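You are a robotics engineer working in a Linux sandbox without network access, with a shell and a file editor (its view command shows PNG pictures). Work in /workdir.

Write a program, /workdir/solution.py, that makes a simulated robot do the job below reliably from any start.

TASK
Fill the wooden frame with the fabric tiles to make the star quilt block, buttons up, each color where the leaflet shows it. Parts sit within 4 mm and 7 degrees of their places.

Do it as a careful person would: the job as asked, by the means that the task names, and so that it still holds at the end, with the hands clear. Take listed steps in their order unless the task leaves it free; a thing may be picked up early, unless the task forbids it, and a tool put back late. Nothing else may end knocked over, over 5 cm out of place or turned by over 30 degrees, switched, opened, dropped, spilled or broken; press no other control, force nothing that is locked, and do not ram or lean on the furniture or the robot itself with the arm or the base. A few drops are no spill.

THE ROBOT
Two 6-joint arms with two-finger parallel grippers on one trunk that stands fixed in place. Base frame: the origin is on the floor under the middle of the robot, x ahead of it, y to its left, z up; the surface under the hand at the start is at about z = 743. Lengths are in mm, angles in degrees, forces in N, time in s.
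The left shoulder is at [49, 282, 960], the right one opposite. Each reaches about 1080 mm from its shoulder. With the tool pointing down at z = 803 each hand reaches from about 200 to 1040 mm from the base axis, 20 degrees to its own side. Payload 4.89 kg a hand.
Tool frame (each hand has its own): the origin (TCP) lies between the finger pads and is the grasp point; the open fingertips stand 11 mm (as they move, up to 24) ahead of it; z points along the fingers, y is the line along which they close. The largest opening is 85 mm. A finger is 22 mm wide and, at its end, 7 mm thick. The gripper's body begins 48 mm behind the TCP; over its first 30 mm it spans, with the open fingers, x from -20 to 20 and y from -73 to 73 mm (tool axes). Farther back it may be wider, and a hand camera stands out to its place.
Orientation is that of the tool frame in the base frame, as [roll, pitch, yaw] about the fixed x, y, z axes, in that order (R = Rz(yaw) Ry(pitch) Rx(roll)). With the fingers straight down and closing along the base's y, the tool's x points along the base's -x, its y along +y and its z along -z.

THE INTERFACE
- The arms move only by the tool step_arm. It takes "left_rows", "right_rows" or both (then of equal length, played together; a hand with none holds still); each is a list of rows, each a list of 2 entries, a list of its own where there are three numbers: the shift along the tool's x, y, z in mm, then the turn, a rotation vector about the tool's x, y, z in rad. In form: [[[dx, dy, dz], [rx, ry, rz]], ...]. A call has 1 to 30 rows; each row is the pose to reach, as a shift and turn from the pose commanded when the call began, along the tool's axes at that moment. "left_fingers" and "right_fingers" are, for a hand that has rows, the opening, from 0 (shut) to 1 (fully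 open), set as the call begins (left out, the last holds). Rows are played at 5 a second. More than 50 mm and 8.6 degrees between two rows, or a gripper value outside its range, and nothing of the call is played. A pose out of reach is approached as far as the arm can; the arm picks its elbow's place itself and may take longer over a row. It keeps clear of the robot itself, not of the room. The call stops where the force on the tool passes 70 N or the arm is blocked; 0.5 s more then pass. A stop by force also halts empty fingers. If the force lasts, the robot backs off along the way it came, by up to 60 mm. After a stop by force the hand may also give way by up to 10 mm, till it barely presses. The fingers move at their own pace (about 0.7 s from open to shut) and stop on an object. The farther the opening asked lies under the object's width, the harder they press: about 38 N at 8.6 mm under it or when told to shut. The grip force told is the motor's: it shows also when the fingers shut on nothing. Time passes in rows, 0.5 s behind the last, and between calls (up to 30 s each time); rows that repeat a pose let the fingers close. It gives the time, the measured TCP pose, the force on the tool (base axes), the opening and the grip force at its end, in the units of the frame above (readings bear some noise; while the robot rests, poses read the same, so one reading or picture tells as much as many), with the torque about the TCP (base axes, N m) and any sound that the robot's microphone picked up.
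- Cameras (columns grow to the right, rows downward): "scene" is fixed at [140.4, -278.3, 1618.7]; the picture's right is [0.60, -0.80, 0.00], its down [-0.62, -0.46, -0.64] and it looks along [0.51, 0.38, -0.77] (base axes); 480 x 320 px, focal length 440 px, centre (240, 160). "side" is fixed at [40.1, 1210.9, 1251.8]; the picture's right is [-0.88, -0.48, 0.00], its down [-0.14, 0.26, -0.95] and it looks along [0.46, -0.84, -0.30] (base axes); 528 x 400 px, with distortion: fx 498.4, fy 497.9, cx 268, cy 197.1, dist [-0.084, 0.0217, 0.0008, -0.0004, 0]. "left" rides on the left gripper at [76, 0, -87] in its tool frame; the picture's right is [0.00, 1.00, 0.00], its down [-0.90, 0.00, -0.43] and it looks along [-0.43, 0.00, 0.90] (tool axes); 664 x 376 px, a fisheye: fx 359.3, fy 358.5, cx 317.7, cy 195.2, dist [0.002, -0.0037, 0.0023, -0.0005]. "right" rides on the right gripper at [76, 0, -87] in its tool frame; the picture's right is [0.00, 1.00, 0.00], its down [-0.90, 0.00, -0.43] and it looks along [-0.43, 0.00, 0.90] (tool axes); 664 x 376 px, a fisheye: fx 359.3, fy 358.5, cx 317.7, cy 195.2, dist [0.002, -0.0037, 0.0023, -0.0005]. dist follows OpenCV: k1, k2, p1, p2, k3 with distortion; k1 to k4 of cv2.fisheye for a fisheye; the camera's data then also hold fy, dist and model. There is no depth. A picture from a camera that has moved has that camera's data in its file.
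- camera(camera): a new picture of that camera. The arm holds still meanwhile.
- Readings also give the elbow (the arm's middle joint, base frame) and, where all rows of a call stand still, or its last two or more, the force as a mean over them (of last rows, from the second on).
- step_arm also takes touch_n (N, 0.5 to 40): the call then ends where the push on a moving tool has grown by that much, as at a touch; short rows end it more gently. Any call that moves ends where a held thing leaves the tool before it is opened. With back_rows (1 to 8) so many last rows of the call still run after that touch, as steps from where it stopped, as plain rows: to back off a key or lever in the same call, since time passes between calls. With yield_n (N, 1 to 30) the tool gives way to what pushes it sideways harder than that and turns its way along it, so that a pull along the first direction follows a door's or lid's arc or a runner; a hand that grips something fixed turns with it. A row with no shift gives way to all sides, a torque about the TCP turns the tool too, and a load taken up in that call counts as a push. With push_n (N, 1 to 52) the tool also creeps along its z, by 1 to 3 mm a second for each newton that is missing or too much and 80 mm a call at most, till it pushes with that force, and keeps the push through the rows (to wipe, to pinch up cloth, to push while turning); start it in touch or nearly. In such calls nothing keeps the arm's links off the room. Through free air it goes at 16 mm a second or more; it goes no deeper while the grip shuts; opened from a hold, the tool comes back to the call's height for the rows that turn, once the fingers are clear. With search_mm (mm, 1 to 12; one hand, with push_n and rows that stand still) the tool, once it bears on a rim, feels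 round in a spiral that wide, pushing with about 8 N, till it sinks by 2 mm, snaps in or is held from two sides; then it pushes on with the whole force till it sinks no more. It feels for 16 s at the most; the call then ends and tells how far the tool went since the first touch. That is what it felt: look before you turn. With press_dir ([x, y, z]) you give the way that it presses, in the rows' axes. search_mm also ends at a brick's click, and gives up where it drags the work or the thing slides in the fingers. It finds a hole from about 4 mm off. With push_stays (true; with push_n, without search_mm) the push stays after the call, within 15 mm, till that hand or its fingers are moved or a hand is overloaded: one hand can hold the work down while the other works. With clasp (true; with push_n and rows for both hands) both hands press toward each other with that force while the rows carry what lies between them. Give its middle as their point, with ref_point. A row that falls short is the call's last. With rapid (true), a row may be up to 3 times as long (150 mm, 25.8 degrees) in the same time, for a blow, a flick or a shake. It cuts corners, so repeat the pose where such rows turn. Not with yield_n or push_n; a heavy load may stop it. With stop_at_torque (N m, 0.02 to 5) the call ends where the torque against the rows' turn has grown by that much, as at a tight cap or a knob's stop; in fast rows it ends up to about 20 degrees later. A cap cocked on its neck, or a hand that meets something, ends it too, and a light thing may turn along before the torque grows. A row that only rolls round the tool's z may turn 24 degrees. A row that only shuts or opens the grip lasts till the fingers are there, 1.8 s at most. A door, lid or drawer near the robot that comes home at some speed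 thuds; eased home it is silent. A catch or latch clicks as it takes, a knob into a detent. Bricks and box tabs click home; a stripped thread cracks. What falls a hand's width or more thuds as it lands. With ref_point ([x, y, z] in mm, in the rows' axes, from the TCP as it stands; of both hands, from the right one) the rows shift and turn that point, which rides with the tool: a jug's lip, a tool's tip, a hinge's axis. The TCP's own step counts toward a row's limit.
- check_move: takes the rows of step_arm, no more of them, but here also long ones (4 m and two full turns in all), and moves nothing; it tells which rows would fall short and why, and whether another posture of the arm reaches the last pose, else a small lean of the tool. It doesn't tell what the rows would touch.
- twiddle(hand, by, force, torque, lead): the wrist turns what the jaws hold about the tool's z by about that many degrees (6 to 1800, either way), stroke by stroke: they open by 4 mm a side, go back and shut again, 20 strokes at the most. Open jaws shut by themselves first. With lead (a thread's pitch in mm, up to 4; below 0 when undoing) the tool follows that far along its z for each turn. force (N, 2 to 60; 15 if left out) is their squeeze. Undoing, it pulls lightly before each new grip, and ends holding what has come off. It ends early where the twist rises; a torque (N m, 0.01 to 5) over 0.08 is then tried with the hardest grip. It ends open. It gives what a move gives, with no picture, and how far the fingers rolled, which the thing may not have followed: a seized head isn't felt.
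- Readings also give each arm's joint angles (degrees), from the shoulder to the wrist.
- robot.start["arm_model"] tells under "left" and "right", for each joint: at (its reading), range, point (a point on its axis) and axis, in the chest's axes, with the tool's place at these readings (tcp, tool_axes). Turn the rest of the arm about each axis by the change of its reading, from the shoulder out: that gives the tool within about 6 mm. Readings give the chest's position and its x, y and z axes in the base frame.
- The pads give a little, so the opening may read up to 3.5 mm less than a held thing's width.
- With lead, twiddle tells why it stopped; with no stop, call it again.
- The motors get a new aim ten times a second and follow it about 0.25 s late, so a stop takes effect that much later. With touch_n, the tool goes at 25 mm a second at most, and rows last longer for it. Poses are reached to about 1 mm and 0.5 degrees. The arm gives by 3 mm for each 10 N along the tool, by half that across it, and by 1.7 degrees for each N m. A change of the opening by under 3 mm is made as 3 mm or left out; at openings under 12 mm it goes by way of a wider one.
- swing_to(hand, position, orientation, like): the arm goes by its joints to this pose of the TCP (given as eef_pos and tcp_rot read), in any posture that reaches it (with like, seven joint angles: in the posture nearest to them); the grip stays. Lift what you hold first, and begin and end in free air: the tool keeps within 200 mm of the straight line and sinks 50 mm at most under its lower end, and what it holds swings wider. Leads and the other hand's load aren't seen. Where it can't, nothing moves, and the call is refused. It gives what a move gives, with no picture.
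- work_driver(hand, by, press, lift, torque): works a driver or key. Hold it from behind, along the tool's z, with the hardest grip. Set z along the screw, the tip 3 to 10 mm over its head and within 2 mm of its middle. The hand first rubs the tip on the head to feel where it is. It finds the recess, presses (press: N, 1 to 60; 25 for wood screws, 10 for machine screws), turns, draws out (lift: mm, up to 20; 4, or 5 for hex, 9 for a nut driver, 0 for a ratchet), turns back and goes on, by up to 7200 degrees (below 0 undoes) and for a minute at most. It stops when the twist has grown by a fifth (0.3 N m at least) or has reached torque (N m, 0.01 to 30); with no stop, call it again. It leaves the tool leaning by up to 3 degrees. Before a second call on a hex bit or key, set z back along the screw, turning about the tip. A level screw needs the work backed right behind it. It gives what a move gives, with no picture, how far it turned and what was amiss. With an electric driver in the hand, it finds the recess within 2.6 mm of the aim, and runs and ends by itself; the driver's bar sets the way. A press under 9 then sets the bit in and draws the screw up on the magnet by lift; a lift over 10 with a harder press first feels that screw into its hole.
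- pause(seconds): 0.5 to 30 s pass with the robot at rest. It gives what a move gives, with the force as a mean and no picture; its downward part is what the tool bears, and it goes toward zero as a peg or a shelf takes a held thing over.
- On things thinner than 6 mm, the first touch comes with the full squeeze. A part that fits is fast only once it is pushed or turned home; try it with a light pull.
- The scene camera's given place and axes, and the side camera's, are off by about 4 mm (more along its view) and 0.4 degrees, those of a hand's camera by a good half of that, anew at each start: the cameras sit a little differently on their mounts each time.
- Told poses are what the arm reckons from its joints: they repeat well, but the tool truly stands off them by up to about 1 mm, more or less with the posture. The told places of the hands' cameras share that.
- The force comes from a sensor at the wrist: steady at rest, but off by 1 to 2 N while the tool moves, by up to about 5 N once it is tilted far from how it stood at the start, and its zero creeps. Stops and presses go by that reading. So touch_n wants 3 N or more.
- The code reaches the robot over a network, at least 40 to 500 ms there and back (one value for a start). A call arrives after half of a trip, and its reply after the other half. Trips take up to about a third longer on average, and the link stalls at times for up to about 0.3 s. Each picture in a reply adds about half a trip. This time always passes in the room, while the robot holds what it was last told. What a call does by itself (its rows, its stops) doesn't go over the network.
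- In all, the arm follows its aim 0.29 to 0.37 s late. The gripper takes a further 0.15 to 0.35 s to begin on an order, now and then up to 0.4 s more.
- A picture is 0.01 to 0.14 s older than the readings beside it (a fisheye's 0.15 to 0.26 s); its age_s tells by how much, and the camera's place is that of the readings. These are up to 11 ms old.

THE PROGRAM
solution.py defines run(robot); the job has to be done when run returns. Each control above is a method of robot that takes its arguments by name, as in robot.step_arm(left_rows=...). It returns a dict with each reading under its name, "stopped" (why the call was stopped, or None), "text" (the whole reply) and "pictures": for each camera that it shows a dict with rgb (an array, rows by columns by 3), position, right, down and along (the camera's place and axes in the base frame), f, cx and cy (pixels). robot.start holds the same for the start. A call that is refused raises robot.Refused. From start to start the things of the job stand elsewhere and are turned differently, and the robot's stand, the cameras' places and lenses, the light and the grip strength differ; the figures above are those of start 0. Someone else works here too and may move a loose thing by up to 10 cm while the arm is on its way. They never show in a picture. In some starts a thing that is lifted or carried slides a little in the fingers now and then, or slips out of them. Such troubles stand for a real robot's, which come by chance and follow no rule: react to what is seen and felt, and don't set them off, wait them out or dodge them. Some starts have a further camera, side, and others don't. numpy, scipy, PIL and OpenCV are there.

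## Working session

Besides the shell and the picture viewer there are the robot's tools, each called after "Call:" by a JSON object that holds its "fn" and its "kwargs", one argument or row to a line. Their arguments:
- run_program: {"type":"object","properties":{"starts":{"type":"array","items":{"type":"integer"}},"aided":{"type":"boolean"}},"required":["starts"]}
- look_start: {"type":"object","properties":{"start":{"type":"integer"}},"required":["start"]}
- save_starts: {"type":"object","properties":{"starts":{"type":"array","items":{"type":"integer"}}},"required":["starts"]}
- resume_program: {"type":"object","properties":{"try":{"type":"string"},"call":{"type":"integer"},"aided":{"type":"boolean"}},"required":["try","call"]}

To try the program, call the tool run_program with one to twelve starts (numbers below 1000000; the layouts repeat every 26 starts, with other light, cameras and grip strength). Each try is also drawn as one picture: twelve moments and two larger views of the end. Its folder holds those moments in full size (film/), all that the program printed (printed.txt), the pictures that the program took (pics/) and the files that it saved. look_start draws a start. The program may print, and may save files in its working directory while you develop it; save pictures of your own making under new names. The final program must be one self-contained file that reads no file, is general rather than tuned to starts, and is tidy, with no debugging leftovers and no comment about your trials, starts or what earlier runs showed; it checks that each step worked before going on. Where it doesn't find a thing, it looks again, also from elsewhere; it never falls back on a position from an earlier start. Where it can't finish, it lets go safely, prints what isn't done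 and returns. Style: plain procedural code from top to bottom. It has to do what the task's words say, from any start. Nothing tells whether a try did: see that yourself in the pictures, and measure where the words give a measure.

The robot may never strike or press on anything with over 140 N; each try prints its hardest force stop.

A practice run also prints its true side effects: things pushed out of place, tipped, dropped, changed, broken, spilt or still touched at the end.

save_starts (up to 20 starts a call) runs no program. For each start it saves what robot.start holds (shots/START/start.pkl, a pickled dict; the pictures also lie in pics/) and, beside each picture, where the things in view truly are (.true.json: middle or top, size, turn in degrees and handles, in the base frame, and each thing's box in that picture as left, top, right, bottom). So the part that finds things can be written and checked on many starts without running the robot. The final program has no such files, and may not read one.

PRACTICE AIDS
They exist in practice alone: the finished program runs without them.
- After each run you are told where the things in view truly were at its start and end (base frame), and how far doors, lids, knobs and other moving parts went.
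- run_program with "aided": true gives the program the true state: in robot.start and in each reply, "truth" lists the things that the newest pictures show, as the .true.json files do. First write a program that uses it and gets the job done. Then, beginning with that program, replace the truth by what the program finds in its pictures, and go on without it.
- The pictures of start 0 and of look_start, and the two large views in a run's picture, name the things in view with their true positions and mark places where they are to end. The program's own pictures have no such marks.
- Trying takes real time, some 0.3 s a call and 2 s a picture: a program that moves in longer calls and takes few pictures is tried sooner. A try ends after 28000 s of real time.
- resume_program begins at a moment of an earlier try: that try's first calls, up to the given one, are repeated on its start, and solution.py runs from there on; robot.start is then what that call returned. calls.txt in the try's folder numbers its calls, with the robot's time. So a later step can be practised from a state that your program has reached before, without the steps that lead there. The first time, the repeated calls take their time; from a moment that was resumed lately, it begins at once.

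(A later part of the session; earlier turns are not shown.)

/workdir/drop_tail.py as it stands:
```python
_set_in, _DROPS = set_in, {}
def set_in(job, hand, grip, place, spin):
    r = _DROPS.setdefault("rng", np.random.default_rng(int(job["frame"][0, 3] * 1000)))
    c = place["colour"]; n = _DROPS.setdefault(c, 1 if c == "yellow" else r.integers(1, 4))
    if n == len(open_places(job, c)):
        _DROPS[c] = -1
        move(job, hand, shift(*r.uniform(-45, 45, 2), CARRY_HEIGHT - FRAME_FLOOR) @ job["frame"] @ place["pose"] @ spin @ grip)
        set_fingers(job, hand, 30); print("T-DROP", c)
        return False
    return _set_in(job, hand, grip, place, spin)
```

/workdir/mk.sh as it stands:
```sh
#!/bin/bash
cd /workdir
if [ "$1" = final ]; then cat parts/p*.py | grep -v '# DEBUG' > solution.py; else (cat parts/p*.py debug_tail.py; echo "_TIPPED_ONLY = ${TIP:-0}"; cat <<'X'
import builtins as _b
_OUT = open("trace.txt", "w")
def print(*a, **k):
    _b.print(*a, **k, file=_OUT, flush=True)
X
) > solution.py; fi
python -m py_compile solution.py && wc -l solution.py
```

```bash
cd /workdir && cat parts/p4*.py parts/p5*.py parts/p6*.py
```

```text
# ---------------------------------------------------------------- what the arms can do

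def wrist_axis(hand, positions, directions):
    """For tools at the positions, pointing along the directions: the axis of joint 5, and the arm's stretch."""
    offset = -HANDS[hand] * ARM_OFFSET
    wrist = positions - TOOL_LENGTH * directions - ARM_BASE * (1, HANDS[hand], 1)
    radius = np.maximum(np.hypot(wrist[..., 0], wrist[..., 1]), ARM_OFFSET)
    bearing = np.arctan2(wrist[..., 1], wrist[..., 0]) - np.arcsin(offset / radius)
    across = np.stack([-np.sin(bearing), np.cos(bearing), 0 * bearing], -1)
    axis = unit(np.cross(directions, across))
    return axis, np.linalg.norm(wrist - WRIST_LINK * axis - offset * across, axis=-1)


def wrist_roll(hand, tools):
    """The angle of the last joint: zero with the camera toward the arm."""
    axis, _ = wrist_axis(hand, tools[..., :3, 3], tools[..., :3, 2])
    return np.degrees(np.arctan2((axis * tools[..., :3, 1]).sum(-1), -(axis * tools[..., :3, 0]).sum(-1)))


def tool_at(hand, position, direction, roll):
    axis, _ = wrist_axis(hand, position, direction)
    return pose_of(np.c_[-axis, np.cross(axis, direction), direction], position) @ turn("z", roll)


def way_between(hand, start, end, stride):
    """Tool poses along a straight line, a row apart, with the wrist rolling within its range."""
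    ends = np.array([np.r_[tool[:3, 3], tool[:3, 2], wrist_roll(hand, tool)] for tool in (start, end)])
    count = int(np.linalg.norm(end[:3, 3] - start[:3, 3]) / stride) + 1
    while True:
        way = [tool_at(hand, mix[:3], unit(mix[3:6]), mix[6]) for mix in np.linspace(*ends, count + 1)]
        sharpest = max(np.degrees(np.linalg.norm(step_between(a, b)[3:])) for a, b in zip(way, way[1:]))
        if sharpest < 8.4:
            return way[1:]
        count = int(count * sharpest / 8.4) + 1


def outline_gaps(colour, points):
    """How far each point of a tile's own frame lies outside its outline."""
    return np.max([(points - a) @ out for a, _, out in sides_of(OUTLINE[colour])], 0)


def tile_gaps(tiles, points):
    """How far each point lies outside the nearest of the tiles."""
    gaps = np.full(points.shape[:-1], 1000.0)
    for tile in tiles:
        local = apply(inverse(tile["pose"]), points)
        slab = np.maximum(outline_gaps(tile["colour"], local), local[..., 2] - FABRIC_Z)
        button = np.maximum(np.hypot(local[..., 0], local[..., 1]) - BUTTON_RADIUS, local[..., 2] - BUTTON_Z)
        gaps = np.minimum(gaps, np.maximum(np.minimum(slab, button), -local[..., 2]))
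    return gaps


def tile_bodies(tiles):
    return [apply(tile["pose"], body_of(tile["colour"])) for tile in tiles]


def laid_tiles(job):
    return [dict(place, pose=job["frame"] @ place["pose"]) for place in job["places"] if place["filled"]]


def room_gaps(job, points, but=None):
    """How far each point lies outside the frame and all tiles but one."""
    local = apply(inverse(job["frame"]), points)
    out = abs(local[..., :2]).max(-1)
    wall = np.max([local[..., 2] - FRAME_TOP, out - FRAME_OUTER, FRAME_INNER - out], 0)
    middle = points.reshape(-1, 3).mean(0)
    spread = np.linalg.norm(points - middle, axis=-1).max()
    near = [tile for tile in job["loose"] + laid_tiles(job)
            if tile is not but and np.linalg.norm(tile["pose"][:3, 3] - middle) < spread + 75]
    return np.minimum(wall, tile_gaps(near, points))


def arm_strain(job, hand, tools):
    """How awkward each tool pose is for the arm; infinite if out of reach or too near the mat or the leaflet."""
    stretch, roll = wrist_axis(hand, tools[:, :3, 3], tools[:, :3, 2])[1], wrist_roll(hand, tools)
    lean = np.degrees(np.arccos(np.clip(-tools[:, 2, 2], -1, 1)))
    housing = np.r_[box((-60, 100), (-20, 20), (-85, -130)), box((-55, 55), (-55, 55), (-TOOL_LENGTH - 50,))]
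    points = housing @ np.swapaxes(tools[:, :3, :3], 1, 2) + tools[:, None, :3, 3]
    possible = (stretch < MOST_STRETCH) & (abs(roll) < MOST_ROLL) & (points[..., 2].min(1) > job["frame"][2, 3] + 45)
    if job["leaflet"] is not None:
        possible &= apply(inverse(job["leaflet"]), points)[..., 2].min(1) > 25
    aside = abs(points[..., 1] - job["centre"][1]).max(1) - MOST_ASIDE
    strains = np.maximum(stretch - 740, 0) / 40, roll / 110, lean / 25, np.maximum(aside, 0) / 30
    return np.where(possible, np.square(strains).sum(0), np.inf)


def finger_strain(job, tools, opening, ground, but=None):
    """How near the fingers come to other things at each tool pose; infinite where they would meet them."""
    half = opening / 2
    finger = np.r_[box((-11, -4, 4, 11), (half, half + 7), (FINGERTIP, FINGERTIP - 7)),
                   box((-11, 0, 11), (half, half + 14), (FINGERTIP - 14, FINGERTIP - 25)),
                   box((-16, 16), (half + 10, half + 34), (FINGERTIP - 37,)), box((-20, 20), (68,), (-55,))]
    points = np.r_[finger, finger * (1, -1, 1)] @ np.swapaxes(tools[:, :3, :3], 1, 2) + tools[:, None, :3, 3]
    gap = np.minimum(room_gaps(job, points, but), points[..., 2] - ground).min(1)
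    return np.where(gap > 0.5, (np.maximum(6 - gap, 0) / 3) ** 2, np.inf)


def button_grips(leans):
    """Tool poses that hold a tile by its button, in the tile's frame, and the cost of each one's lean."""
    grips, costs = [], []
    for lean in leans:
        off_centre = np.sign(lean) * (3 if abs(lean) < 30 else 8)
        height = FABRIC_Z + 2 + (FINGER_HALF_WIDTH - abs(off_centre)) * np.sin(np.radians(abs(lean)))
        grip = shift(0, 0, height) @ turn("y", 180 + lean) @ shift(off_centre, 0, -FINGERTIP)
        for heading in range(0, 360, 15):
            grips.append(turn("z", heading) @ grip)
            costs.append((lean / 10) ** 2)
    return np.array(grips), np.array(costs)


def corner_grips(tile):
    """Tool poses that pinch a tipped tile across its thickness at its highest corner, clear of its button."""
    outline = OUTLINE[tile["colour"]]
    corner = outline[np.argmax(outline @ tile["pose"][2, :2])]
    upward = turn("z", np.degrees(np.arctan2(tile["pose"][2, 1], tile["pose"][2, 0])))
    height, aside = corner @ upward[:2, :2]
    tips = upward @ shift(max(height - 14, BUTTON_RADIUS + 2), 0.7 * aside, FABRIC_Z / 2) @ turn("y", -90)
    turns = np.array([turn("z", side) @ turn("y", lean) for lean in (0, -15, 15) for side in (90, -90)])
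    return tips @ turns @ shift(0, 0, -FINGERTIP), np.repeat((0, 20, 20), 2)


def best_move(job, tile, grips, costs, goals):
    """The hand, the grip and the one of the goal poses with which the tile is most easily moved, if any."""
    mat, best = job["frame"][2, 3], {"cost": np.inf, "hand": None}
    picks = tile["pose"] @ grips
    ground = np.clip(tile_bodies([tile])[0][:, 2].min(), mat - MAT_THICKNESS, mat)
    costs = costs + finger_strain(job, picks, PICK_OPENING, ground, tile)
    pick_costs = {hand: costs + arm_strain(job, hand, picks) for hand in HANDS}
    for index, goal in enumerate(goals):
        crowding = finger_strain(job, goal @ grips, RELEASE_OPENING, mat, tile)
        for hand in HANDS:
            total = pick_costs[hand] + crowding + arm_strain(job, hand, goal @ grips)
            if total.min() < best["cost"]:
                best = {"cost": total.min(), "hand": hand, "grip": grips[total.argmin()], "goal": index}
    return best


# ---------------------------------------------------------------- moving and looking

def tool_pose(job, hand):
    rotation = Rotation.from_euler("xyz", job["reading"][hand + "_tcp_rot"], degrees=True)
    return pose_of(rotation.as_matrix(), job["reading"][hand + "_eef_pos"])


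def move(job, hand, *goals, stride=48, opening=None, touch=None):
    """Move the tool through the goal poses; False if it was stopped on the way."""
    way, options = [], {} if touch is None else {"touch_n": touch}
    for start, end in zip((tool_pose(job, hand),) + goals, goals):
        way += way_between(hand, start, end, stride)
    if opening is not None:
        options[hand + "_fingers"] = opening / FULL_OPENING
    for first in range(0, len(way), 29):
        rows = [step_between(tool_pose(job, hand), tool).reshape(2, 3).tolist() for tool in way[first:first + 29]]
        job["reading"] = job["robot"].step_arm(**{hand + "_rows": rows + rows[-1:]}, **options)
        if job["reading"]["stopped"]:
            return False
    return True


def set_fingers(job, hand, opening):
    move(job, hand, tool_pose(job, hand), opening=opening)


def is_holding(job, hand):
    return abs(job["reading"][hand + "_width"] - 2 * BUTTON_RADIUS) < 4


def rise(job, hand, height=CARRY_HEIGHT):
    """Lift the tool straight up till what it holds is that high over the mat."""
    tool = tool_pose(job, hand)
    missing = job["frame"][2, 3] + height + FABRIC_Z + FINGERTIP - tool[2, 3]
    if missing > 5:
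        move(job, hand, shift(0, 0, missing) @ tool, stride=25)


def park(job, hand):
    rise(job, hand, CARRY_HEIGHT + 80)
    move(job, hand, tool_at(hand, PARKING * (1, HANDS[hand], 1), -UP, 0), opening=FULL_OPENING)


def take_turn(job, hand):
    """Let this hand work, with the other one out of its way."""
    if job["working"] != hand:
        park(job, "left" if hand == "right" else "right")
        job["working"] = hand


def look(job, hand):
    """A view from the hand's camera, with its fingers blanked out."""
    tool, view = tool_pose(job, hand), make_view(job["robot"].camera(camera=hand)["pictures"][hand])
    view.update(tool=tool, pose=tool @ job["mount"][hand], grey=job["grey"].get(hand))
    return without(view, *finger_bodies(tool, job["reading"][hand + "_width"]))


def look_at(job, hand, spot, distance, heading=0, pitch=0):
    """Aim the hand's camera at the spot, about as asked; heading 0 looks outward. Gives a list of one view or none."""
    take_turn(job, hand)
    outward, _ = wrist_axis(hand, spot, -UP)
    bearing = np.degrees(np.arctan2(outward[1], outward[0]))
    aimed = apply(job["mount"][hand], (0, 0, distance))
    changes = [(swing, tip) for swing in range(-60, 61, 15) for tip in range(-45, 11, 5)]
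    turns = np.array([turn("z", bearing + heading + swing) @ turn("y", 180 + pitch + tip) for swing, tip in changes])
    tools = shift(*spot) @ turns @ shift(*-aimed)
    costs = 0.3 * arm_strain(job, hand, tools) + ((np.array(changes) / (25, 12)) ** 2).sum(1)
    if not np.isfinite(costs.min()):
        return []
    rise(job, hand)
    move(job, hand, tools[costs.argmin()], opening=None if is_holding(job, hand) else FULL_OPENING)
    return [look(job, hand)]


def nearer_hand(job, spot):
    """The hand that gets over the spot more easily; the working one if it does so well enough."""
    stretch = {hand: wrist_axis(hand, spot, -UP)[1] for hand in HANDS}
    return job["working"] if stretch.get(job["working"], np.inf) < 750 else min(HANDS, key=stretch.get)


def look_round(job, hand, spot, distance, spread=50):
    return [view for heading, pitch in ((-spread, 0), (0, 10), (spread, 0))
            for view in look_at(job, hand, spot, distance, heading, pitch)]


# ---------------------------------------------------------------- the frame and the leaflet in the scene

def frame_fit(views, frame):
    return edge_support(views, frame_edges(6), frame[None])[0]


def find_frame(job):
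    """Get the frame's rough pose from the first pictures, or else from a sweep over the table."""
    views = [make_view(picture) for picture in job["robot"].start["pictures"].values()]
    for spot in (None, *box((700, 500), (0, 250, -250), (ROUGH_MAT_HEIGHT,))):
        if spot is not None:
            views = look_round(job, nearer_hand(job, spot), spot, 380)
        frame = spot_frame(views, ROUGH_MAT_HEIGHT)
        if frame is not None:
            job["frame"], job["centre"] = frame, frame[:3, 3]
            if all(calibrate(job, hand) for hand in HANDS):
                job["centre"] = job["frame"][:3, 3]
                return True
    return False


def calibrate(job, hand):
    """Look at the frame from several sides to learn its pose, the camera's mounting and its grey."""
    for distance in (270, 310, 350):
        centre = apply(job["frame"], (0, 0, FRAME_TOP / 2))
        views = look_round(job, hand, centre, distance) + look_at(job, hand, centre, distance - 20, 0, -15)
        rough = spot_frame(views, job["frame"][2, 3])
        for _ in range(0 if rough is None else 3):
            job["frame"] = rough
            mount, frame = fit_mount(views, job["mount"][hand], rough)
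            fitted = mounted(views, mount)
            print("calibrate", hand, frame[:3, 3].round(1), round(yaw_of(frame), 2), round(frame_fit(fitted, frame), 2))  # DEBUG
            if frame_fit(fitted, frame) > 0.85:
                mat = apply(frame, box(range(-100, 101, 10), (-FRAME_OUTER - 12, FRAME_OUTER + 12), (0,)))
                shown = [(view, project(view, mat)) for view in fitted]
                tones = np.concatenate([sample(view["tone"], pixels)[is_clear(view, pixels)] for view, pixels in shown])
                job["frame"], job["level"][hand] = frame, frame[2, 3]
                job["mount"][hand], job["grey"][hand] = mount, np.median(tones, 0)
                return True
    return False


def follow_frame(job, hand, views, wide=False):
    """Fit the frame's pose anew to the hand's views; False if it isn't seen where it was, or anywhere if wide."""
    frame = spot_frame(views, job["level"][hand]) if wide else job["frame"].copy()
    if frame is None:
        return False
    frame[2, 3] = job["level"][hand]
    if wide:
        frame = search_pose(views, frame_edges(25), frame, freedom(4, 4, 0, 0, 0, 1.5))
        frame = frame @ turn("z", 90 * round((yaw_of(job["frame"]) - yaw_of(frame)) / 90))
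    views = [without(view, *tile_bodies(laid_tiles(dict(job, frame=frame)))) for view in views]
    frame = fit_pose(views, frame_edges(4), frame, freedom(1, 1, 0, 0, 0, 0.3))
    print("  frame", (step_between(job["frame"], frame)[[0, 1, 5]] * (1, 1, 57.3)).round(2), round(frame_fit(views, frame), 2))  # DEBUG
    if frame_fit(views, frame) < 0.65:
        return False
    job["frame"] = frame
    return True


def view_frame(job, hand):
    """Views of the whole frame, with its pose brought up to date; none if it isn't found."""
    for distance in (250, 340):
        views = look_round(job, hand, apply(job["frame"], (0, 0, FRAME_TOP)), distance)
        if views and (follow_frame(job, hand, views) or follow_frame(job, hand, views, True)):
            return views
    return []


def study_leaflet(job):
    views = []
    for across, heading in ((-110, 0), (-150, 25), (-60, -25), (60, 0), (150, 0), (-220, 0)):
        spot = apply(job["frame"], (FRAME_OUTER + 90, across, 60))
        views += look_at(job, nearer_hand(job, spot), spot, 300, heading, -25)
        job["leaflet"] = read_leaflet(views[-3:], job["frame"], job["places"]) if len(views) > 1 else None
        if job["leaflet"] is not None:
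            return True
    return False


# ---------------------------------------------------------------- the tiles in the scene

def open_places(job, colour):
    return [place for place in job["places"] if place["colour"] == colour and not place["filled"]]


def loose_tiles(job, colour):
    return [tile for tile in job["loose"] if tile["colour"] == colour]


def forget(job, tile):
    job["loose"] = [other for other in job["loose"] if other is not tile]


def levels_near(job, spot):
    """The heights of what a tile may rest on there."""
    out = abs(apply(inverse(job["frame"]), spot)[:2]).max()
    levels = (FRAME_FLOOR, FRAME_FLOOR + FABRIC_Z) if out < FRAME_OUTER else (0, -MAT_THICKNESS)
    return job["frame"][2, 3] + np.array(levels)


def settle(job, views, tile):
    """Make a tile that lies nearly flat on known ground lie exactly so."""
    colour, pose = tile["colour"], tile["pose"]
    heights = apply(pose, [a for a, _, _ in sides_of(OUTLINE[colour])])[:, 2]
    tile["flat"] = False
    for level in levels_near(job, pose[:3, 3]):
        if abs(heights - level).max() < 5.5:
            flat = shift(*pose[:2, 3], level) @ turn("z", yaw_of(pose))
            flat = fit_pose(views, tile_edges(colour, 4), flat, freedom(3, 3, 0.2, 0, 0, 5))
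            if tile_merit(views, colour, flat[None])[0] > tile["merit"] - 0.09:
                tile.update(pose=flat, flat=True)
    tile["well seen"] = tile["flat"] or sum(nearness(view, pose[:3, 3]) for view in views) > 2.5


def rivals_of(tile, others):
    """Those of the others that would take up the same room as the tile."""
    cores = [apply(one["pose"], body_of(one["colour"]) * (0.5, 0.5, 0) + FABRIC_Z / 2 * UP) for one in [tile] + others]
    return [other for other, core in zip(others, cores[1:])
            if min(tile_gaps([other], cores[0]).min(), tile_gaps([tile], core).min()) < -1]


def enlist(job, tile):
    """Add a tile to the loose ones, in place of fainter sightings at the same spot."""
    rivals = rivals_of(tile, job["loose"])
    if all(other["merit"] < tile["merit"] for other in rivals):
        for other in rivals:
            forget(job, other)
        job["loose"].append(tile)


def find_tiles(job, views, colour, grid):
    """Enlist the missing tiles of one colour that the views show over the grid. Gives the doubtful spots."""
    missing, found = len(open_places(job, colour)) - len(loose_tiles(job, colour)), []
    if missing <= 0 or not views:
        return []
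    known = job["loose"] + laid_tiles(job)
    alike = [tile for tile in known if tile["colour"] == colour]
    paper = [apply(job["leaflet"], corner + box((0, 100), (0, 100), (0,)))
             for corner in box((15, 115, 215), range(-250, 250, 100), (0,))]
    blanked = [without(view, *paper, *tile_bodies(alike)) for view in views]
    wall = box((FRAME_INNER, FRAME_OUTER), (-FRAME_OUTER, 0, FRAME_OUTER), (0, FRAME_TOP))
    walls = [apply(job["frame"] @ turn("z", side), wall) for side in range(0, 360, 90)]
    bare = [without(view, *walls, *tile_bodies(known)) for view in blanked]
    for spots, most in ((likely_spots(blanked, colour, grid), missing + 4), (busy_spots(bare, grid), missing + 8)):
        for spot in spots:
            sure, near = [tile for tile in found if tile["merit"] > 0.7], views_of(blanked, spot)
            if len(sure) == missing or len(found) == most:
                break
            if len(near) > 1 and tile_gaps(alike + sure, spot + np.outer((-10, 0, 10), UP)).min() > 0:
                tile = locate_tile(near, colour, spot, levels_near(job, spot))
                unblanked_merit = tile_merit(views_of(views, spot), colour, tile["pose"][None])[0]
                tile["merit"] = min(tile["merit"], unblanked_merit + 0.05)
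                outdone = any(other.get("merit", np.inf) > tile["merit"] for other in rivals_of(tile, known + sure))
                hidden = len(views_of(blanked, apply(tile["pose"], SEAM_Z * UP))) < 2
                settle(job, near, tile)
                found.append(dict(tile, merit=0) if outdone or hidden else tile)
    found.sort(key=lambda tile: -tile["merit"])
    for tile in found:
        print("  found", colour, apply(inverse(job["frame"]), tile["pose"][:3, 3]).round(), round(tilt_of(tile["pose"])), round(tile["merit"], 2))  # DEBUG
        if tile["merit"] > LEAST_MERIT and len(loose_tiles(job, colour)) < len(open_places(job, colour)):
            enlist(job, tile)
    return [tile["pose"][:3, 3] for tile in found if FAINT_MERIT < tile["merit"] <= LEAST_MERIT]


def survey(job):
    """Look over the whole work area, each time from somewhat other places, and list the loose tiles anew."""
    views, centre, variety = [], job["centre"], 50 if job["doubts"] else 20
    for hand in sorted(HANDS, key=lambda hand: hand != job["working"]):
        for x, y in ((90, 150), (130, 290), (110, 400), (-40, 380), (-170, 350), (-170, 130), (-30, 150)):
            spot = centre + (x, HANDS[hand] * y, 0) + np.r_[DICE.uniform(-variety, variety, 2), 0]
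            views += look_at(job, hand, spot, 290, DICE.uniform(-variety, variety), 10)
    job["loose"], grid = [], ground_grid(centre + (-40, 0, SEAM_Z), *WORK_AREA, GRID)
    for colour in 2 * list(OUTLINE):
        job["doubts"][colour] = find_tiles(job, views, colour, grid)[:3]


def look_for(job, colour, spot, distances=(210, 290)):
    """Look for a missing tile round about a spot, from three sides: closely first, then more widely."""
    spot, count = np.r_[spot[:2], levels_near(job, spot).mean() + FABRIC_Z], len(loose_tiles(job, colour))
    for distance in distances:
        if len(loose_tiles(job, colour)) == count:
            views = look_round(job, nearer_hand(job, spot), spot, distance, 75)
            find_tiles(job, views, colour, ground_grid(spot, 0.75 * distance, 0.75 * distance, GRID))


def look_again(job, tile):
    forget(job, tile)
    look_for(job, tile["colour"], tile["pose"][:3, 3])


def seek(job, colour):
    """Make sure of a loose tile of the colour: look closely at the doubtful spots, else survey again."""
    for attempt in range(4):
        if attempt and not loose_tiles(job, colour):
            survey(job)
        while job["doubts"][colour] and not loose_tiles(job, colour):
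            look_for(job, colour, job["doubts"][colour].pop(0), (210,))
    return bool(loose_tiles(job, colour))


def sits_in_place(job, views, place):
    """Whether the views show a tile of the right colour lying in the place."""
    colour, pose = place["colour"], job["frame"] @ place["pose"]
    rim = np.array([row for a, b, _ in sides_of(OUTLINE[colour])
                    for row in edge_points(a + (FABRIC_Z - 1) * UP, b + (FABRIC_Z - 1) * UP, UP, 0 * UP, 0, 3)])
    seen = fit_pose(views, rim, pose, freedom(2, 2, 0, 0, 0, 3), (3, 3, 2, 2))
    off = inverse(pose) @ seen
    support, contrast = edge_support(views, rim, seen[None])[0], fabric_contrast(views, colour, seen[None])[0]
    print("  sits", colour, off[:2, 3].round(1), round(yaw_of(off), 1), round(support, 2), round(contrast, 2))  # DEBUG
    return support > 0.45 and contrast > 0.08 and np.linalg.norm(off[:2, 3]) < 3.6 and abs(yaw_of(off)) < 6
```

```bash
cd /workdir && cat parts/p7*.py; cat debug_tail.py; cat rep.py; cat t24.py
```

```text
# ---------------------------------------------------------------- handling the tiles

def pick_up(job, tile, hand, grip):
    """Take a last look at the tile, grip it and lift it. Gives the grip as it came about, or None."""
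    colour, back = tile["colour"], shift(0, 0, -CARRY_HEIGHT)
    take_turn(job, hand)
    rise(job, hand)
    move(job, hand, tile["pose"] @ grip @ back, opening=PICK_OPENING)
    views = [look(job, hand)]
    free = freedom(2, 2, 0, 0, 0, 4) if tile["flat"] else freedom(0.5, 0.5, 0.3, 0.5, 0.5, 1)
    tile["pose"] = fit_pose(views, tile_edges(colour, 3), tile["pose"], free)
    print("  before grip", round(tile_merit(views, colour, tile["pose"][None])[0], 2))  # DEBUG
    if tile_merit(views, colour, tile["pose"][None])[0] < 0.45:
        return None
    goal = tile["pose"] @ grip
    move(job, hand, goal, stride=5, touch=5)
    if np.linalg.norm(step_between(goal, tool_pose(job, hand))[:3]) < 3:
        set_fingers(job, hand, 0)
    grip = grip @ shift(*step_between(goal, tool_pose(job, hand))[:3] * (1, 0, 1))
    print("  gripped", job["reading"][hand + "_width"], step_between(goal, tool_pose(job, hand))[:3].round(1))  # DEBUG
    if not is_holding(job, hand):
        set_fingers(job, hand, PICK_OPENING)
        move(job, hand, goal @ back)
    rise(job, hand)
    return grip if still_holding(job, hand) else None


def still_holding(job, hand):
    """Whether the tile is still between the fingers; after a stop they are given time to close."""
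    if job["reading"]["stopped"] and is_holding(job, hand):
        job["reading"] = job["robot"].pause(seconds=0.5)
    return is_holding(job, hand)


def grip_seen(view, colour, grip, most_slip):
    """The grip as the hand's camera shows it, spun or not; None if the tile has slipped too far in the fingers."""
    model, expected = tile_edges(colour, 2), view["tool"] @ inverse(grip)
    outline = model[model[:, 9:12].any(1)]
    spun = np.array([expected @ turn("z", yaw) for yaw in range(-44, 45, 2)])
    pose = spun[edge_support([view], outline, spun, "wide edges").argmax()]
    pose = fit_pose([view], outline, pose, freedom(1.5, 1.5, 0.1, 0.15, 0.15, 5), (8, 6, 4, 3, 2, 2, 2))
    support, slip = edge_support([view], outline, pose[None])[0], np.linalg.norm((pose - expected)[:3, 3])
    print("  held", (view["tool"][:3, :3].T @ (pose - expected)[:3, 3]).round(1), round(yaw_of(inverse(expected) @ pose), 1), round(support, 2))  # DEBUG
    return inverse(pose) @ view["tool"] if support > 0.45 and slip < most_slip else None


def lower_into(job, hand, grip, goal, open_side):
    """Lower the held tile beside its goal, slide it home and set it down; False if something is in the way."""
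    beside, home = shift(*3.5 * open_side) @ goal @ grip, shift(*-0.8 * open_side) @ goal @ grip
    move(job, hand, shift(0, 0, FABRIC_Z + 8) @ beside, shift(0, 0, 2.5) @ beside, stride=4, touch=4)
    height = tool_pose(job, hand)[2, 3] - beside[2, 3]
    print("  lowered", (tool_pose(job, hand)[:3, 3] - beside[:3, 3]).round(1), bool(job["reading"]["stopped"]))  # DEBUG
    if height > 5.5 or not still_holding(job, hand):
        return False
    if open_side.any():
        move(job, hand, shift(0, 0, height) @ home, stride=1.5, touch=4)
    print("  slid", (tool_pose(job, hand)[:3, 3] - home[:3, 3]).round(1), bool(job["reading"]["stopped"]))  # DEBUG
    if np.linalg.norm(tool_pose(job, hand)[:2, 3] - home[:2, 3]) > 2.5:
        return False
    move(job, hand, shift(0, 0, -6) @ tool_pose(job, hand), stride=1.3, touch=3)
    print("  down", (tool_pose(job, hand)[:3, 3] - home[:3, 3]).round(1), bool(job["reading"]["stopped"]), job["reading"][hand + "_force"])  # DEBUG
    return tool_pose(job, hand)[2, 3] - home[2, 3] < 4


def set_in(job, hand, first_grip, place, spin):
    """Carry the held tile to its place, set it in and let go; False if that didn't come about."""
    colour, grip, blocked = place["colour"], first_grip, 0
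    place["tries"] += 1
    for _ in range(6):
        open_side = job["frame"][:3, :3] @ place["open side"]
        over = shift(*3.5 * open_side) @ job["frame"] @ place["pose"] @ spin @ grip
        rise(job, hand)
        if blocked > 2 or not still_holding(job, hand) or not np.isfinite(arm_strain(job, hand, over[None])[0]):
            return False
        move(job, hand, *(shift(0, 0, height - FRAME_FLOOR) @ over for height in (CARRY_HEIGHT, HOVER_HEIGHT)))
        if not still_holding(job, hand):
            return False
        view = look(job, hand)
        grip, former = grip_seen(view, colour, first_grip, 1.8 + 0.7 * place["tries"]), grip
        if grip is None:
            return False
        if not follow_frame(job, hand, [without(view, apply(view["tool"] @ inverse(grip), body_of(colour)))]):
            if not view_frame(job, hand):
                return False
        elif abs(yaw_of(grip @ inverse(former))) < 5:
            goal = shift(*DICE.normal(0, 0.5 * blocked, 2), 0) @ job["frame"] @ place["pose"] @ spin
            if lower_into(job, hand, grip, goal, open_side * (blocked != 1)):
                set_fingers(job, hand, RELEASE_OPENING)
                rise(job, hand)
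                return True
            blocked += 1
    return False


def set_down(job, hand, goal):
    """Lower the held tile at a tool pose, and let go once it rests on something."""
    rise(job, hand)
    move(job, hand, shift(0, 0, CARRY_HEIGHT + 10) @ goal, shift(0, 0, 35) @ goal)
    if still_holding(job, hand) and not move(job, hand, shift(0, 0, -MAT_THICKNESS - 8) @ goal, stride=3, touch=3):
        set_fingers(job, hand, RELEASE_OPENING - 2)
        move(job, hand, tool_pose(job, hand) @ shift(0, 0, -25), stride=4)
    rise(job, hand)


def fingertips(job, hand):
    return apply(tool_pose(job, hand), (0, 0, FINGERTIP))


def put_away(job, hand, tile, grip):
    """Put a tile that is still held down on a free spot, or else where it was, and see where it has come to lie."""
    spot = free_spot(job, hand) if is_holding(job, hand) else None
    if spot is not None and is_holding(job, hand):
        tools = np.array([shift(*spot) @ turn("z", yaw) @ grip for yaw in range(0, 360, 15)])
        set_down(job, hand, tools[arm_strain(job, hand, tools).argmin()])
    if is_holding(job, hand):
        set_down(job, hand, tile["pose"] @ grip)
    look_for(job, tile["colour"], fingertips(job, hand))


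def free_spot(job, hand):
    """A bare patch of table before the frame that both arms reach; None if the hand can't look there."""
    wanted = job["centre"] + (-250, np.clip(-job["centre"][1] / 2, -90, 90), 0)
    views = look_at(job, hand, wanted + (30, 0, 0), 330, 0, 15)
    if not views:
        return None
    grid = ground_grid(wanted - (0, 0, MAT_THICKNESS / 2), 150, 200, GRID)
    clutter = gaussian_filter(abs(ground_edges(views, grid)), 1.5)
    clutter[~is_clear(views[0], project(views[0], grid))] = 1
    clutter[room_gaps(job, grid + (0, 0, MAT_THICKNESS)) < 25] = 2
    costs = cv2.dilate(clutter, cv2.getStructuringElement(cv2.MORPH_ELLIPSE, (41, 41)))
    costs += np.linalg.norm(grid - wanted, axis=2) / 400
    return np.r_[grid[np.unravel_index(costs.argmin(), costs.shape)][:2], job["frame"][2, 3]]


def nudge(job, tile):
    """Draw shut fingers across the top of a tile that can't be gripped as it lies.

    One that stands on a side is tipped back; any other is drawn nearer and turned.
    """
    body, strokes = tile_bodies([tile])[0], []
    top = DICE.choice(body[body[:, 2] > body[:, 2].max() - 3]) - 9 * UP
    wanted = DICE.normal((-3, 0, 0), 2) - 30 * (TIPPED < tilt_of(tile["pose"]) < 125) * tile["pose"][:3, 2]
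    for hand in HANDS:
        for heading in range(0, 360, 20):
            way = apply(turn("z", heading), (1, 0, 0))
            start = ((body - top) @ way).min() - 22
            tips = top + np.outer((start, start / 2 - 6, -12, 12, 36), way) + np.outer((0, 0, 0, 7, 10), UP)
            for lean in (0, 0.3, 0.6, 1):
                direction = unit(lean * wrist_axis(hand, top, -UP)[0] - UP)
                tools = np.array([tool_at(hand, tip - FINGERTIP * direction, direction, 0) for tip in tips])
                strain = arm_strain(job, hand, tools) + finger_strain(job, tools, 0, job["frame"][2, 3], tile)
                strokes.append((strain.max() - way @ wanted, hand, tools))
    cost, hand, tools = min(strokes, key=lambda stroke: stroke[0])
    print("nudge", hand, round(cost, 1), (tools[-1] - tools[0])[:3, 3].round(), tools[0][:3, 2].round(2))  # DEBUG
    if np.isfinite(cost):
        take_turn(job, hand)
        rise(job, hand)
        move(job, hand, shift(0, 0, CARRY_HEIGHT) @ tools[0], opening=0)
        move(job, hand, *tools, stride=4, touch=4)
        rise(job, hand)


def shift_tile(job, tile):
    """Lay a tile that can't go straight to its place on a free spot, button up."""
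    spot = free_spot(job, nearer_hand(job, tile["pose"][:3, 3]))
    (grips, costs), resting = button_grips(LEANS + STEEP_LEANS), np.eye(4)
    if tilt_of(tile["pose"]) > TIPPED:
        grips, costs = corner_grips(tile)
        resting = turn("y", -36) @ turn("z", -np.degrees(np.arctan2(tile["pose"][2, 1], tile["pose"][2, 0])))
        resting = shift(0, 0, -apply(resting, body_of(tile["colour"]))[:, 2].min()) @ resting
    goals = [] if spot is None else [shift(*spot) @ turn("z", yaw) @ resting for yaw in range(0, 360, 20)]
    plan = best_move(job, tile, grips, costs, goals)
    hand = plan["hand"]
    print("shift", tile["colour"], plan.get("hand"), round(plan["cost"], 1), spot)  # DEBUG
    if hand is None:
        nudge(job, tile)
    grip = None if hand is None else pick_up(job, tile, hand, plan["grip"])
    if grip is None:
        look_again(job, tile)
        return
    forget(job, tile)
    set_down(job, hand, goals[plan["goal"]] @ grip)
    if is_holding(job, hand):
        set_down(job, hand, tile["pose"] @ grip)
    look_for(job, tile["colour"], fingertips(job, hand))


# ---------------------------------------------------------------- the job

def next_plan(job, colour, setbacks):
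    """Share the loose tiles of a colour out among its open places, and choose the easiest move.

    After setbacks, other grips get their chance.
    """
    spins = np.array([turn("z", 90 * quarter) for quarter in range(SYMMETRY[colour])])
    grips, costs = button_grips(LEANS)
    costs += DICE.uniform(0, 0.5 * max(setbacks - 1, 0), len(costs))
    plans = [[dict(best_move(job, tile, grips, costs, job["frame"] @ place["pose"] @ spins), tile=tile, place=place)
              for place in open_places(job, colour)] for tile in loose_tiles(job, colour)]
    pairs = linear_sum_assignment([[min(plan["cost"], 50) for plan in row] for row in plans])
    return min((plans[row][column] for row, column in zip(*pairs)),
               key=lambda plan: plan["cost"] + 5 * (plan["hand"] != job["working"]))


def tile_in_the_way(job, tile, place):
    """Another loose tile that lies on this one or in its place, or None."""
    column = [share * point + z * UP for a, b, _ in sides_of(OUTLINE[tile["colour"]]) for point in np.linspace(a, b, 8)
              for share in (0.4, 0.8) for z in (SEAM_Z, FABRIC_Z + 4, BUTTON_Z)]
    points = np.r_[apply(tile["pose"], column), apply(job["frame"] @ place["pose"], column)]
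    return next((other for other in job["loose"] if other is not tile and tile_gaps([other], points).min() < 0), None)


def lay_tile(job, plan):
    """Carry out the plan and see whether the tile sits; if it doesn't, it is a loose tile again."""
    tile, place, hand = plan["tile"], plan["place"], plan["hand"]
    grip = pick_up(job, tile, hand, plan["grip"])
    if grip is None:
        print(f"A {tile['colour']} tile could not be taken where it was seen; looking again.")
        look_again(job, tile)
        return
    forget(job, tile)
    laid = set_in(job, hand, grip, place, turn("z", 90 * plan["goal"]))
    place["filled"] = laid and (sits_in_place(job, [look(job, hand)], place)
                                or sits_in_place(job, view_frame(job, hand), place))
    if not place["filled"]:
        trouble = "does not sit right" if laid else "needs a new grip" if is_holding(job, hand) else "has slipped out"
        print(f"A {tile['colour']} tile {trouble}; it will be taken up again.")
        put_away(job, hand, tile, grip)


def lay_colour(job, colour):
    """Fill the open places of one colour, as long as that makes headway."""
    setbacks = 0
    while open_places(job, colour) and setbacks < 14 and seek(job, colour):
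        plan = next_plan(job, colour, setbacks)
        tile = tile_in_the_way(job, plan["tile"], plan["place"]) or plan["tile"]
        print("%.0f" % job["reading"]["clock"], colour, plan.get("hand"), round(plan["cost"], 1), tile is plan["tile"], apply(inverse(job["frame"]), tile["pose"][:3, 3]).round(), round(tilt_of(tile["pose"])), "to", plan["place"]["pose"][:2, 3].round(), "lean", 180 - round(tilt_of(plan.get("grip", np.eye(4)))))  # DEBUG
        if not tile["well seen"]:
            look_again(job, tile)
        elif tile is plan["tile"] and plan["hand"]:
            lay_tile(job, plan)
        else:
            shift_tile(job, tile)
        setbacks = 0 if plan["place"]["filled"] else setbacks + 1
        if setbacks == 7:
            survey(job)


def inspect(job):
    """Look at the whole block and open again each place whose tile doesn't sit right."""
    views = view_frame(job, nearer_hand(job, job["frame"][:3, 3]))
    faulty = [place for place in job["places"] if place["filled"] and not sits_in_place(job, views, place)]
    if faulty:
        views = view_frame(job, "left" if job["working"] == "right" else "right")
    for place in faulty:
        if views and not sits_in_place(job, views, place):
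            place["filled"] = False
            look_for(job, place["colour"], (job["frame"] @ place["pose"])[:3, 3])


def lay_block(job):
    if not find_frame(job):
        print("The frame was not found.")
        return
    if not study_leaflet(job):
        print("The leaflet could not be read.")
        return
    survey(job)
    tipped_first(job)  # DEBUG
    for _ in range(3):
        for colour in OUTLINE:
            lay_colour(job, colour)
        inspect(job)
        if all(place["filled"] for place in job["places"]):
            return


def run(robot):
    job = {"robot": robot, "reading": robot.start, "working": None, "grey": {}, "level": {}, "leaflet": None,
           "frame": shift(750, 0, ROUGH_MAT_HEIGHT), "centre": np.array([750, 0, ROUGH_MAT_HEIGHT]),
           "places": block_places(), "loose": [], "doubts": {}}
    job["mount"] = {hand: inverse(tool_pose(job, hand)) @ camera_pose(robot.start["pictures"][hand]) for hand in HANDS}
    try:
        lay_block(job)
    except robot.Refused as refusal:
        print("The robot refused a move:", refusal)
    for hand in HANDS:
        if is_holding(job, hand):
            height = fingertips(job, hand)[2] - job["frame"][2, 3] - FABRIC_Z - 5
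            set_down(job, hand, shift(0, 0, -height) @ tool_pose(job, hand))
        park(job, hand)
    undone = [place["colour"] or "star point" for place in job["places"] if not place["filled"]]
    print("Tiles not laid: " + ", ".join(undone) if undone else "The star block is laid.")


# ---- development logging
import pickle as _pk, time as _tm
np.set_printoptions(suppress=True, linewidth=200)
_LOG = []
_look, _run, _JOB = look, run, {}
def look(job, hand):
    import sys
    v = _look(job, hand); _JOB["job"] = job
    f = sys._getframe(1); who = []
    while f and len(who) < 5: who.append(f.f_code.co_name); f = f.f_back
    loc = sys._getframe(1).f_locals
    p = dict(v["picture"]); p["rgb"] = cv2.imencode(".png", p["rgb"])[1]
    _LOG.append({"who": who, "hand": hand, "picture": p, "tool": v["tool"], "pose": v["pose"], "grey": v["grey"], "clock": job["reading"]["clock"],
                 "width": job["reading"][hand + "_width"], "frame": job["frame"].copy(), "filled": [q.get("filled") for q in job["places"]], "leaflet": job["leaflet"],
                 "loose": [dict(t) for t in job["loose"]],
                 "loc": {k: (dict(loc[k]) if isinstance(loc[k], dict) else loc[k]) for k in ("colour", "grip", "tile", "place") if k in loc}})
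    print("  #%d" % (len(_LOG) - 1), end="")
    return v
def run(robot):
    t = _tm.process_time()
    try:
        _run(robot)
    finally:
        print("cpu %.0f" % (_tm.process_time() - t))
        _pk.dump({"log": _LOG, "job": {k: v for k, v in _JOB.get("job", {}).items() if k not in ("robot", "reading")}}, open("log.pkl", "wb"))
class _Done(Exception): pass
def tipped_first(job):
    if not _TIPPED_ONLY: return
    for c in ("red", "blue"):
        while job["doubts"][c] and len(loose_tiles(job, c)) < 4:
            look_for(job, c, job["doubts"][c].pop(0), (210,))
    for _ in range(4):
        ts = [t for t in job["loose"] if tilt_of(t["pose"]) > TIPPED]
        if not ts: break
        print("tipped", ts[0]["colour"], apply(inverse(job["frame"]), ts[0]["pose"][:3, 3]).round(), ts[0]["pose"][:3, 2].round(2), ts[0]["well seen"])
        (shift_tile if ts[0]["well seen"] else look_again)(job, ts[0])
    raise job["robot"].Refused("test over")
import sys,glob,re
for s in sys.argv[1:]:
    d=sorted(glob.glob('runs/*_start'+s))[-1]; T=open(d+'/trace.txt').read().splitlines()
    out=[];pic='';cur='';n=0;sits=[];clock=0
    for l in T:
        m=re.match(r'((?:  #\d+)+)(.*)',l)
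        if m: pic=m.group(1).split()[-1]; l=m.group(2)
        l=l.strip(); nums=[float(x) for x in re.findall(r'-?\d+\.?\d*',l)]
        if re.match(r'\d+ ',l): cur=l.split()[1][0]; n+=1; clock=nums[0]
        elif l.startswith('before') and nums[0]<.6: out.append('%s%s:pre%.2f'%(cur,pic,nums[0]))
        elif l.startswith('gripped') and abs(nums[0]-14)>1.5: out.append('%s%s:w%.1f'%(cur,pic,nums[0]))
        elif l.startswith('held') and (nums[4]<.6 or (nums[0]**2+nums[1]**2)**.5>2.3 or abs(nums[3])>8): out.append('%s%s:held(%g %g %g %g)'%(cur,pic,*nums[:2],*nums[3:5]))
        elif l.startswith('frame') and (nums[3]<.72 or max(map(abs,nums[:2]))>2.5): out.append('%s%s:frame(%g %g %g %g)'%(cur,pic,*nums))
        elif l.startswith('lowered') and nums[2]>5.5: out.append('%s%s:blk%.0f'%(cur,pic,nums[2]))
        elif l.startswith('slid') and (nums[0]**2+nums[1]**2)**.5>2.5: out.append('%s%s:slid'%(cur,pic))
        elif l.startswith('down') and ('False' in l or abs(nums[2])>2): out.append('%s%s:down%.1f'%(cur,pic,nums[2]))
        elif l.startswith('sits'):
            sits.append(nums)
            if nums[3]<.56 or nums[4]<.12 or (nums[0]**2+nums[1]**2)**.5>2.6 or abs(nums[2])>3.5: out.append('%s:%s'%(pic,l))
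        elif l.startswith(('shift','nudge')): out.append(pic+':'+' '.join(l.split()[:4]))
        elif l.startswith('T') and 'is laid' not in l: out.append(l)
    f=sits[-17:]
    print(s,'t=%d plans=%d final off %.1f yaw %.1f sup %.2f con %.2f |'%(clock,n,max((a[0]**2+a[1]**2)**.5 for a in f),max(abs(a[2]) for a in f),min(a[3] for a in f),min(a[4] for a in f)) if f else '',' '.join(out)[:900])
from dev import *
ims=[]
for r in sys.argv[1:]:
    D=logged(r);e=D['log'][-2];v=view_of(e);F=D['job']['frame']
    g=apply(F,ground_grid(np.array([0,0,23.]),120,120,1)[::-1,::-1]);im=sample(v['picture']['rgb'],project(v,g)).copy();cv2.putText(im,r,(2,14),0,.5,(0,0,255),2);ims.append(im)
e=D['log'][8];v=view_of(e);g=apply(D['job']['leaflet'],ground_grid(np.array([100,-90,0.]),120,120,1)[::-1,::-1]);ims.append(sample(v['picture']['rgb'],project(v,g)).copy())
sheet(ims,4,1,'v/b.png')
```

```bash
cd /workdir && cp -r parts parts_012 && ./mk.sh && cat drop_tail.py >> solution.py && ls runs | tail -8 && ls runs/$(ls runs | tail -1) && ls runs/$(ls runs | tail -1)/pics | head -20
```

```text
1352 solution.py
010_start96
010_start97
010_start98
010_start99
011_start100
011_start102
011_start103
011_start78
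calls.txt
film
film.png
log.pkl
pics
printed.txt
solution.py
trace.txt
000_left.json
000_left.png
000_right.json
000_right.png
000_scene.json
000_scene.png
000_side.json
000_side.png
004_left.json
004_left.png
006_left.json
006_left.png
009_left.json
009_left.png
011_left.json
011_left.png
017_right.json
017_right.png
019_right.json
019_right.png
```

Call:
{"fn": "run_program", "kwargs": {
  "starts": [100,104,105,106]
}}

```text
start 100: the program ran to its end; ended at 3719 s after 1510 calls; force stops 0; side effects: none; picture: runs/012_start100/film.png
truly, at the start (base frame, mm): block frame middle [749.0, 302.0, 761.0], turned -84.0 degrees; large square tile middle [854.0, 587.0, 765.0], turned 103.0 degrees; small square tile middle [866.0, 466.0, 765.0], turned -159.0 degrees; small square tile middle [582.0, 616.0, 765.0], turned -156.0 degrees; small square tile middle [570.0, 401.0, 760.0], turned 168.0 degrees; small square tile middle [785.0, -47.0, 765.0], turned 23.0 degrees; large triangle tile middle [629.0, 490.0, 765.0], turned 92.0 degrees; large triangle tile middle [725.0, 566.0, 765.0], turned 172.0 degrees; large triangle tile middle [872.0, 123.0, 765.0], turned -81.0 degrees; large triangle tile middle [619.0, 18.0, 760.0], turned -125.0 degrees; small triangle tile middle [765.0, 474.0, 765.0], turned 11.0 degrees; small triangle tile middle [714.0, 83.0, 765.0], turned 123.0 degrees; small triangle tile middle [862.0, 52.0, 765.0], turned 88.0 degrees; small triangle tile middle [617.0, 104.0, 764.0], turned -87.0 degrees; small triangle tile middle [557.0, 506.0, 760.0], turned 26.0 degrees; small triangle tile middle [804.0, 131.0, 765.0], turned -90.0 degrees
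truly, at the end (base frame, mm): block frame middle [749.0, 301.0, 761.0], turned -84.0 degrees; large square tile middle [748.0, 301.0, 773.0], turned 96.0 degrees; small square tile middle [824.0, 240.0, 773.0], turned -174.0 degrees; small square tile middle [809.0, 375.0, 773.0], turned -175.0 degrees; small square tile middle [675.0, 363.0, 773.0], turned -174.0 degrees; small square tile middle [688.0, 227.0, 773.0], turned 6.0 degrees; large triangle tile middle [681.0, 294.0, 773.0], turned 96.0 degrees; large triangle tile middle [757.0, 234.0, 773.0], turned -174.0 degrees; large triangle tile middle [742.0, 368.0, 773.0], turned 6.0 degrees; large triangle tile middle [817.0, 308.0, 773.0], turned -84.0 degrees; small triangle tile middle [815.0, 331.0, 773.0], turned -84.0 degrees; small triangle tile middle [780.0, 236.0, 773.0], turned -174.0 degrees; small triangle tile middle [684.0, 272.0, 773.0], turned 96.0 degrees; small triangle tile middle [719.0, 366.0, 773.0], turned 6.0 degrees; small triangle tile middle [734.0, 231.0, 773.0], turned -84.0 degrees; small triangle tile middle [679.0, 317.0, 773.0], turned -174.0 degrees

start 104: the program ran to its end; ended at 5708 s after 2329 calls; force stops 0; side effects: none; picture: runs/012_start104/film.png
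truly, at the start (base frame, mm): block frame middle [705.0, 153.0, 768.0], turned -92.0 degrees; large square tile middle [843.0, 428.0, 772.0], turned -5.0 degrees; small square tile middle [812.0, 317.0, 772.0], turned -86.0 degrees; small square tile middle [727.0, 415.0, 772.0], turned 27.0 degrees; small square tile middle [548.0, -8.0, 771.0], turned 145.0 degrees; small square tile middle [722.0, -183.0, 772.0], turned -99.0 degrees; large triangle tile middle [539.0, 374.0, 765.0], turned 6.0 degrees; large triangle tile middle [706.0, 506.0, 772.0], turned 3.0 degrees; large triangle tile middle [802.0, -41.0, 772.0], turned -89.0 degrees; large triangle tile middle [614.0, -212.0, 772.0], turned -104.0 degrees; small triangle tile middle [745.0, 322.0, 772.0], turned 3.0 degrees; small triangle tile middle [519.0, -106.0, 762.0], turned -91.0 degrees; small triangle tile middle [782.0, -110.0, 772.0], turned 80.0 degrees; small triangle tile middle [671.0, -88.0, 772.0], turned -12.0 degrees; small triangle tile middle [531.0, 308.0, 762.0], turned 141.0 degrees; small triangle tile middle [736.0, -23.0, 772.0], turned -98.0 degrees
truly, at the end (base frame, mm): block frame middle [705.0, 153.0, 768.0], turned -92.0 degrees; large square tile middle [843.0, 428.0, 772.0], turned -5.0 degrees; small square tile middle [640.0, 224.0, 780.0], turned -93.0 degrees; small square tile middle [771.0, 83.0, 780.0], turned -2.0 degrees; small square tile middle [776.0, 219.0, 780.0], turned 178.0 degrees; small square tile middle [635.0, 88.0, 780.0], turned -92.0 degrees; large triangle tile middle [774.0, 153.0, 780.0], turned -92.0 degrees; large triangle tile middle [709.0, 222.0, 780.0], turned -2.0 degrees; large triangle tile middle [704.0, 85.0, 780.0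], turned 178.0 degrees; large triangle tile middle [742.0, 145.0, 784.0], turned -16.0 degrees; small triangle tile middle [685.0, 223.0, 780.0], turned -2.0 degrees; small triangle tile middle [774.0, 175.0, 780.0], turned -92.0 degrees; small triangle tile middle [637.0, 133.0, 780.0], turned 88.0 degrees; small triangle tile middle [726.0, 84.0, 780.0], turned 178.0 degrees; small triangle tile middle [723.0, 301.0, 779.0], turned -119.0 degrees; small triangle tile middle [680.0, 86.0, 780.0], turned -93.0 degrees

start 105: the program ran to its end; ended at 628 s after 380 calls; force stops 0; side effects: none; picture: runs/012_start105/film.png
truly, at the start (base frame, mm): block frame middle [765.0, 278.0, 750.0], turned -87.0 degrees; large square tile middle [834.0, 629.0, 754.0], turned 86.0 degrees; small square tile middle [826.0, 447.0, 754.0], turned 11.0 degrees; small square tile middle [614.0, 569.0, 754.0], turned 53.0 degrees; small square tile middle [673.0, 103.0, 754.0], turned -83.0 degrees; small square tile middle [770.0, -111.0, 752.0], turned 25.0 degrees; large triangle tile middle [566.0, 385.0, 744.0], turned -92.0 degrees; large triangle tile middle [728.0, 587.0, 754.0], turned -91.0 degrees; large triangle tile middle [878.0, 92.0, 754.0], turned -84.0 degrees; large triangle tile middle [675.0, -36.0, 754.0], turned 97.0 degrees; small triangle tile middle [759.0, 458.0, 754.0], turned -65.0 degrees; small triangle tile middle [593.0, -27.0, 744.0], turned 151.0 degrees; small triangle tile middle [864.0, 22.0, 754.0], turned 85.0 degrees; small triangle tile middle [593.0, 133.0, 744.0], turned 81.0 degrees; small triangle tile middle [542.0, 473.0, 744.0], turned 161.0 degrees; small triangle tile middle [811.0, 105.0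, 754.0], turned -93.0 degrees
truly, at the end (base frame, mm): block frame middle [765.0, 278.0, 750.0], turned -87.0 degrees; large square tile middle [767.0, 278.0, 762.0], turned 92.0 degrees; small square tile middle [695.0, 343.0, 762.0], turned 2.0 degrees; small square tile middle [831.0, 349.0, 762.0], turned 3.0 degrees; small square tile middle [836.0, 213.0, 762.0], turned -88.0 degrees; small square tile middle [701.0, 207.0, 762.0], turned -178.0 degrees; large triangle tile middle [833.0, 280.0, 762.0], turned -88.0 degrees; large triangle tile middle [770.0, 210.0, 762.0], turned -177.0 degrees; large triangle tile middle [763.0, 346.0, 762.0], turned 3.0 degrees; large triangle tile middle [697.0, 274.0, 762.0], turned 93.0 degrees; small triangle tile middle [832.0, 303.0, 762.0], turned -88.0 degrees; small triangle tile middle [792.0, 211.0, 762.0], turned -178.0 degrees; small triangle tile middle [698.0, 252.0, 762.0], turned 93.0 degrees; small triangle tile middle [739.0, 344.0, 762.0], turned 2.0 degrees; small triangle tile middle [835.0, 257.0, 762.0], turned 2.0 degrees; small triangle tile middle [746.0, 209.0, 762.0], turned -88.0 degrees

start 106: the program ran to its end; ended at 968 s after 462 calls; force stops 0; side effects: none; picture: runs/012_start106/film.png
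truly, at the start (base frame, mm): block frame middle [870.0, 69.0, 762.0], turned -97.0 degrees; large square tile middle [998.0, 340.0, 765.0], turned -140.0 degrees; small square tile middle [989.0, 223.0, 765.0], turned -91.0 degrees; small square tile middle [842.0, 408.0, 765.0], turned -115.0 degrees; small square tile middle [773.0, -133.0, 765.0], turned 35.0 degrees; small square tile middle [824.0, -297.0, 765.0], turned -48.0 degrees; large triangle tile middle [688.0, 264.0, 755.0], turned 5.0 degrees; large triangle tile middle [706.0, 388.0, 755.0], turned -90.0 degrees; large triangle tile middle [950.0, -133.0, 765.0], turned -94.0 degrees; large triangle tile middle [656.0, -285.0, 755.0], turned 118.0 degrees; small triangle tile middle [923.0, 233.0, 765.0], turned -2.0 degrees; small triangle tile middle [683.0, -33.0, 755.0], turned -33.0 degrees; small triangle tile middle [925.0, -200.0, 765.0], turned 75.0 degrees; small triangle tile middle [625.0, -165.0, 755.0], turned 78.0 degrees; small triangle tile middle [866.0, 285.0, 765.0], turned -89.0 degrees; small triangle tile middle [886.0, -110.0, 765.0], turned -103.0 degrees
truly, at the end (base frame, mm): block frame middle [870.0, 69.0, 762.0], turned -97.0 degrees; large square tile middle [870.0, 68.0, 773.0], turned 173.0 degrees; small square tile middle [928.0, -7.0, 773.0], turned -96.0 degrees; small square tile middle [810.0, 144.0, 773.0], turned -97.0 degrees; small square tile middle [945.0, 128.0, 773.0], turned 83.0 degrees; small square tile middle [794.0, 9.0, 773.0], turned -7.0 degrees; large triangle tile middle [878.0, 136.0, 773.0], turned -7.0 degrees; large triangle tile middle [936.0, 61.0, 773.0], turned -96.0 degrees; large triangle tile middle [862.0, 1.0, 773.0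], turned 173.0 degrees; large triangle tile middle [802.0, 78.0, 773.0], turned 83.0 degrees; small triangle tile middle [855.0, 139.0, 773.0], turned -7.0 degrees; small triangle tile middle [799.0, 54.0, 773.0], turned 84.0 degrees; small triangle tile middle [884.0, -1.0, 773.0], turned 173.0 degrees; small triangle tile middle [939.0, 84.0, 773.0], turned -97.0 degrees; small triangle tile middle [900.0, 133.0, 773.0], turned 83.0 degrees; small triangle tile middle [839.0, 3.0, 773.0], turned -98.0 degrees
```

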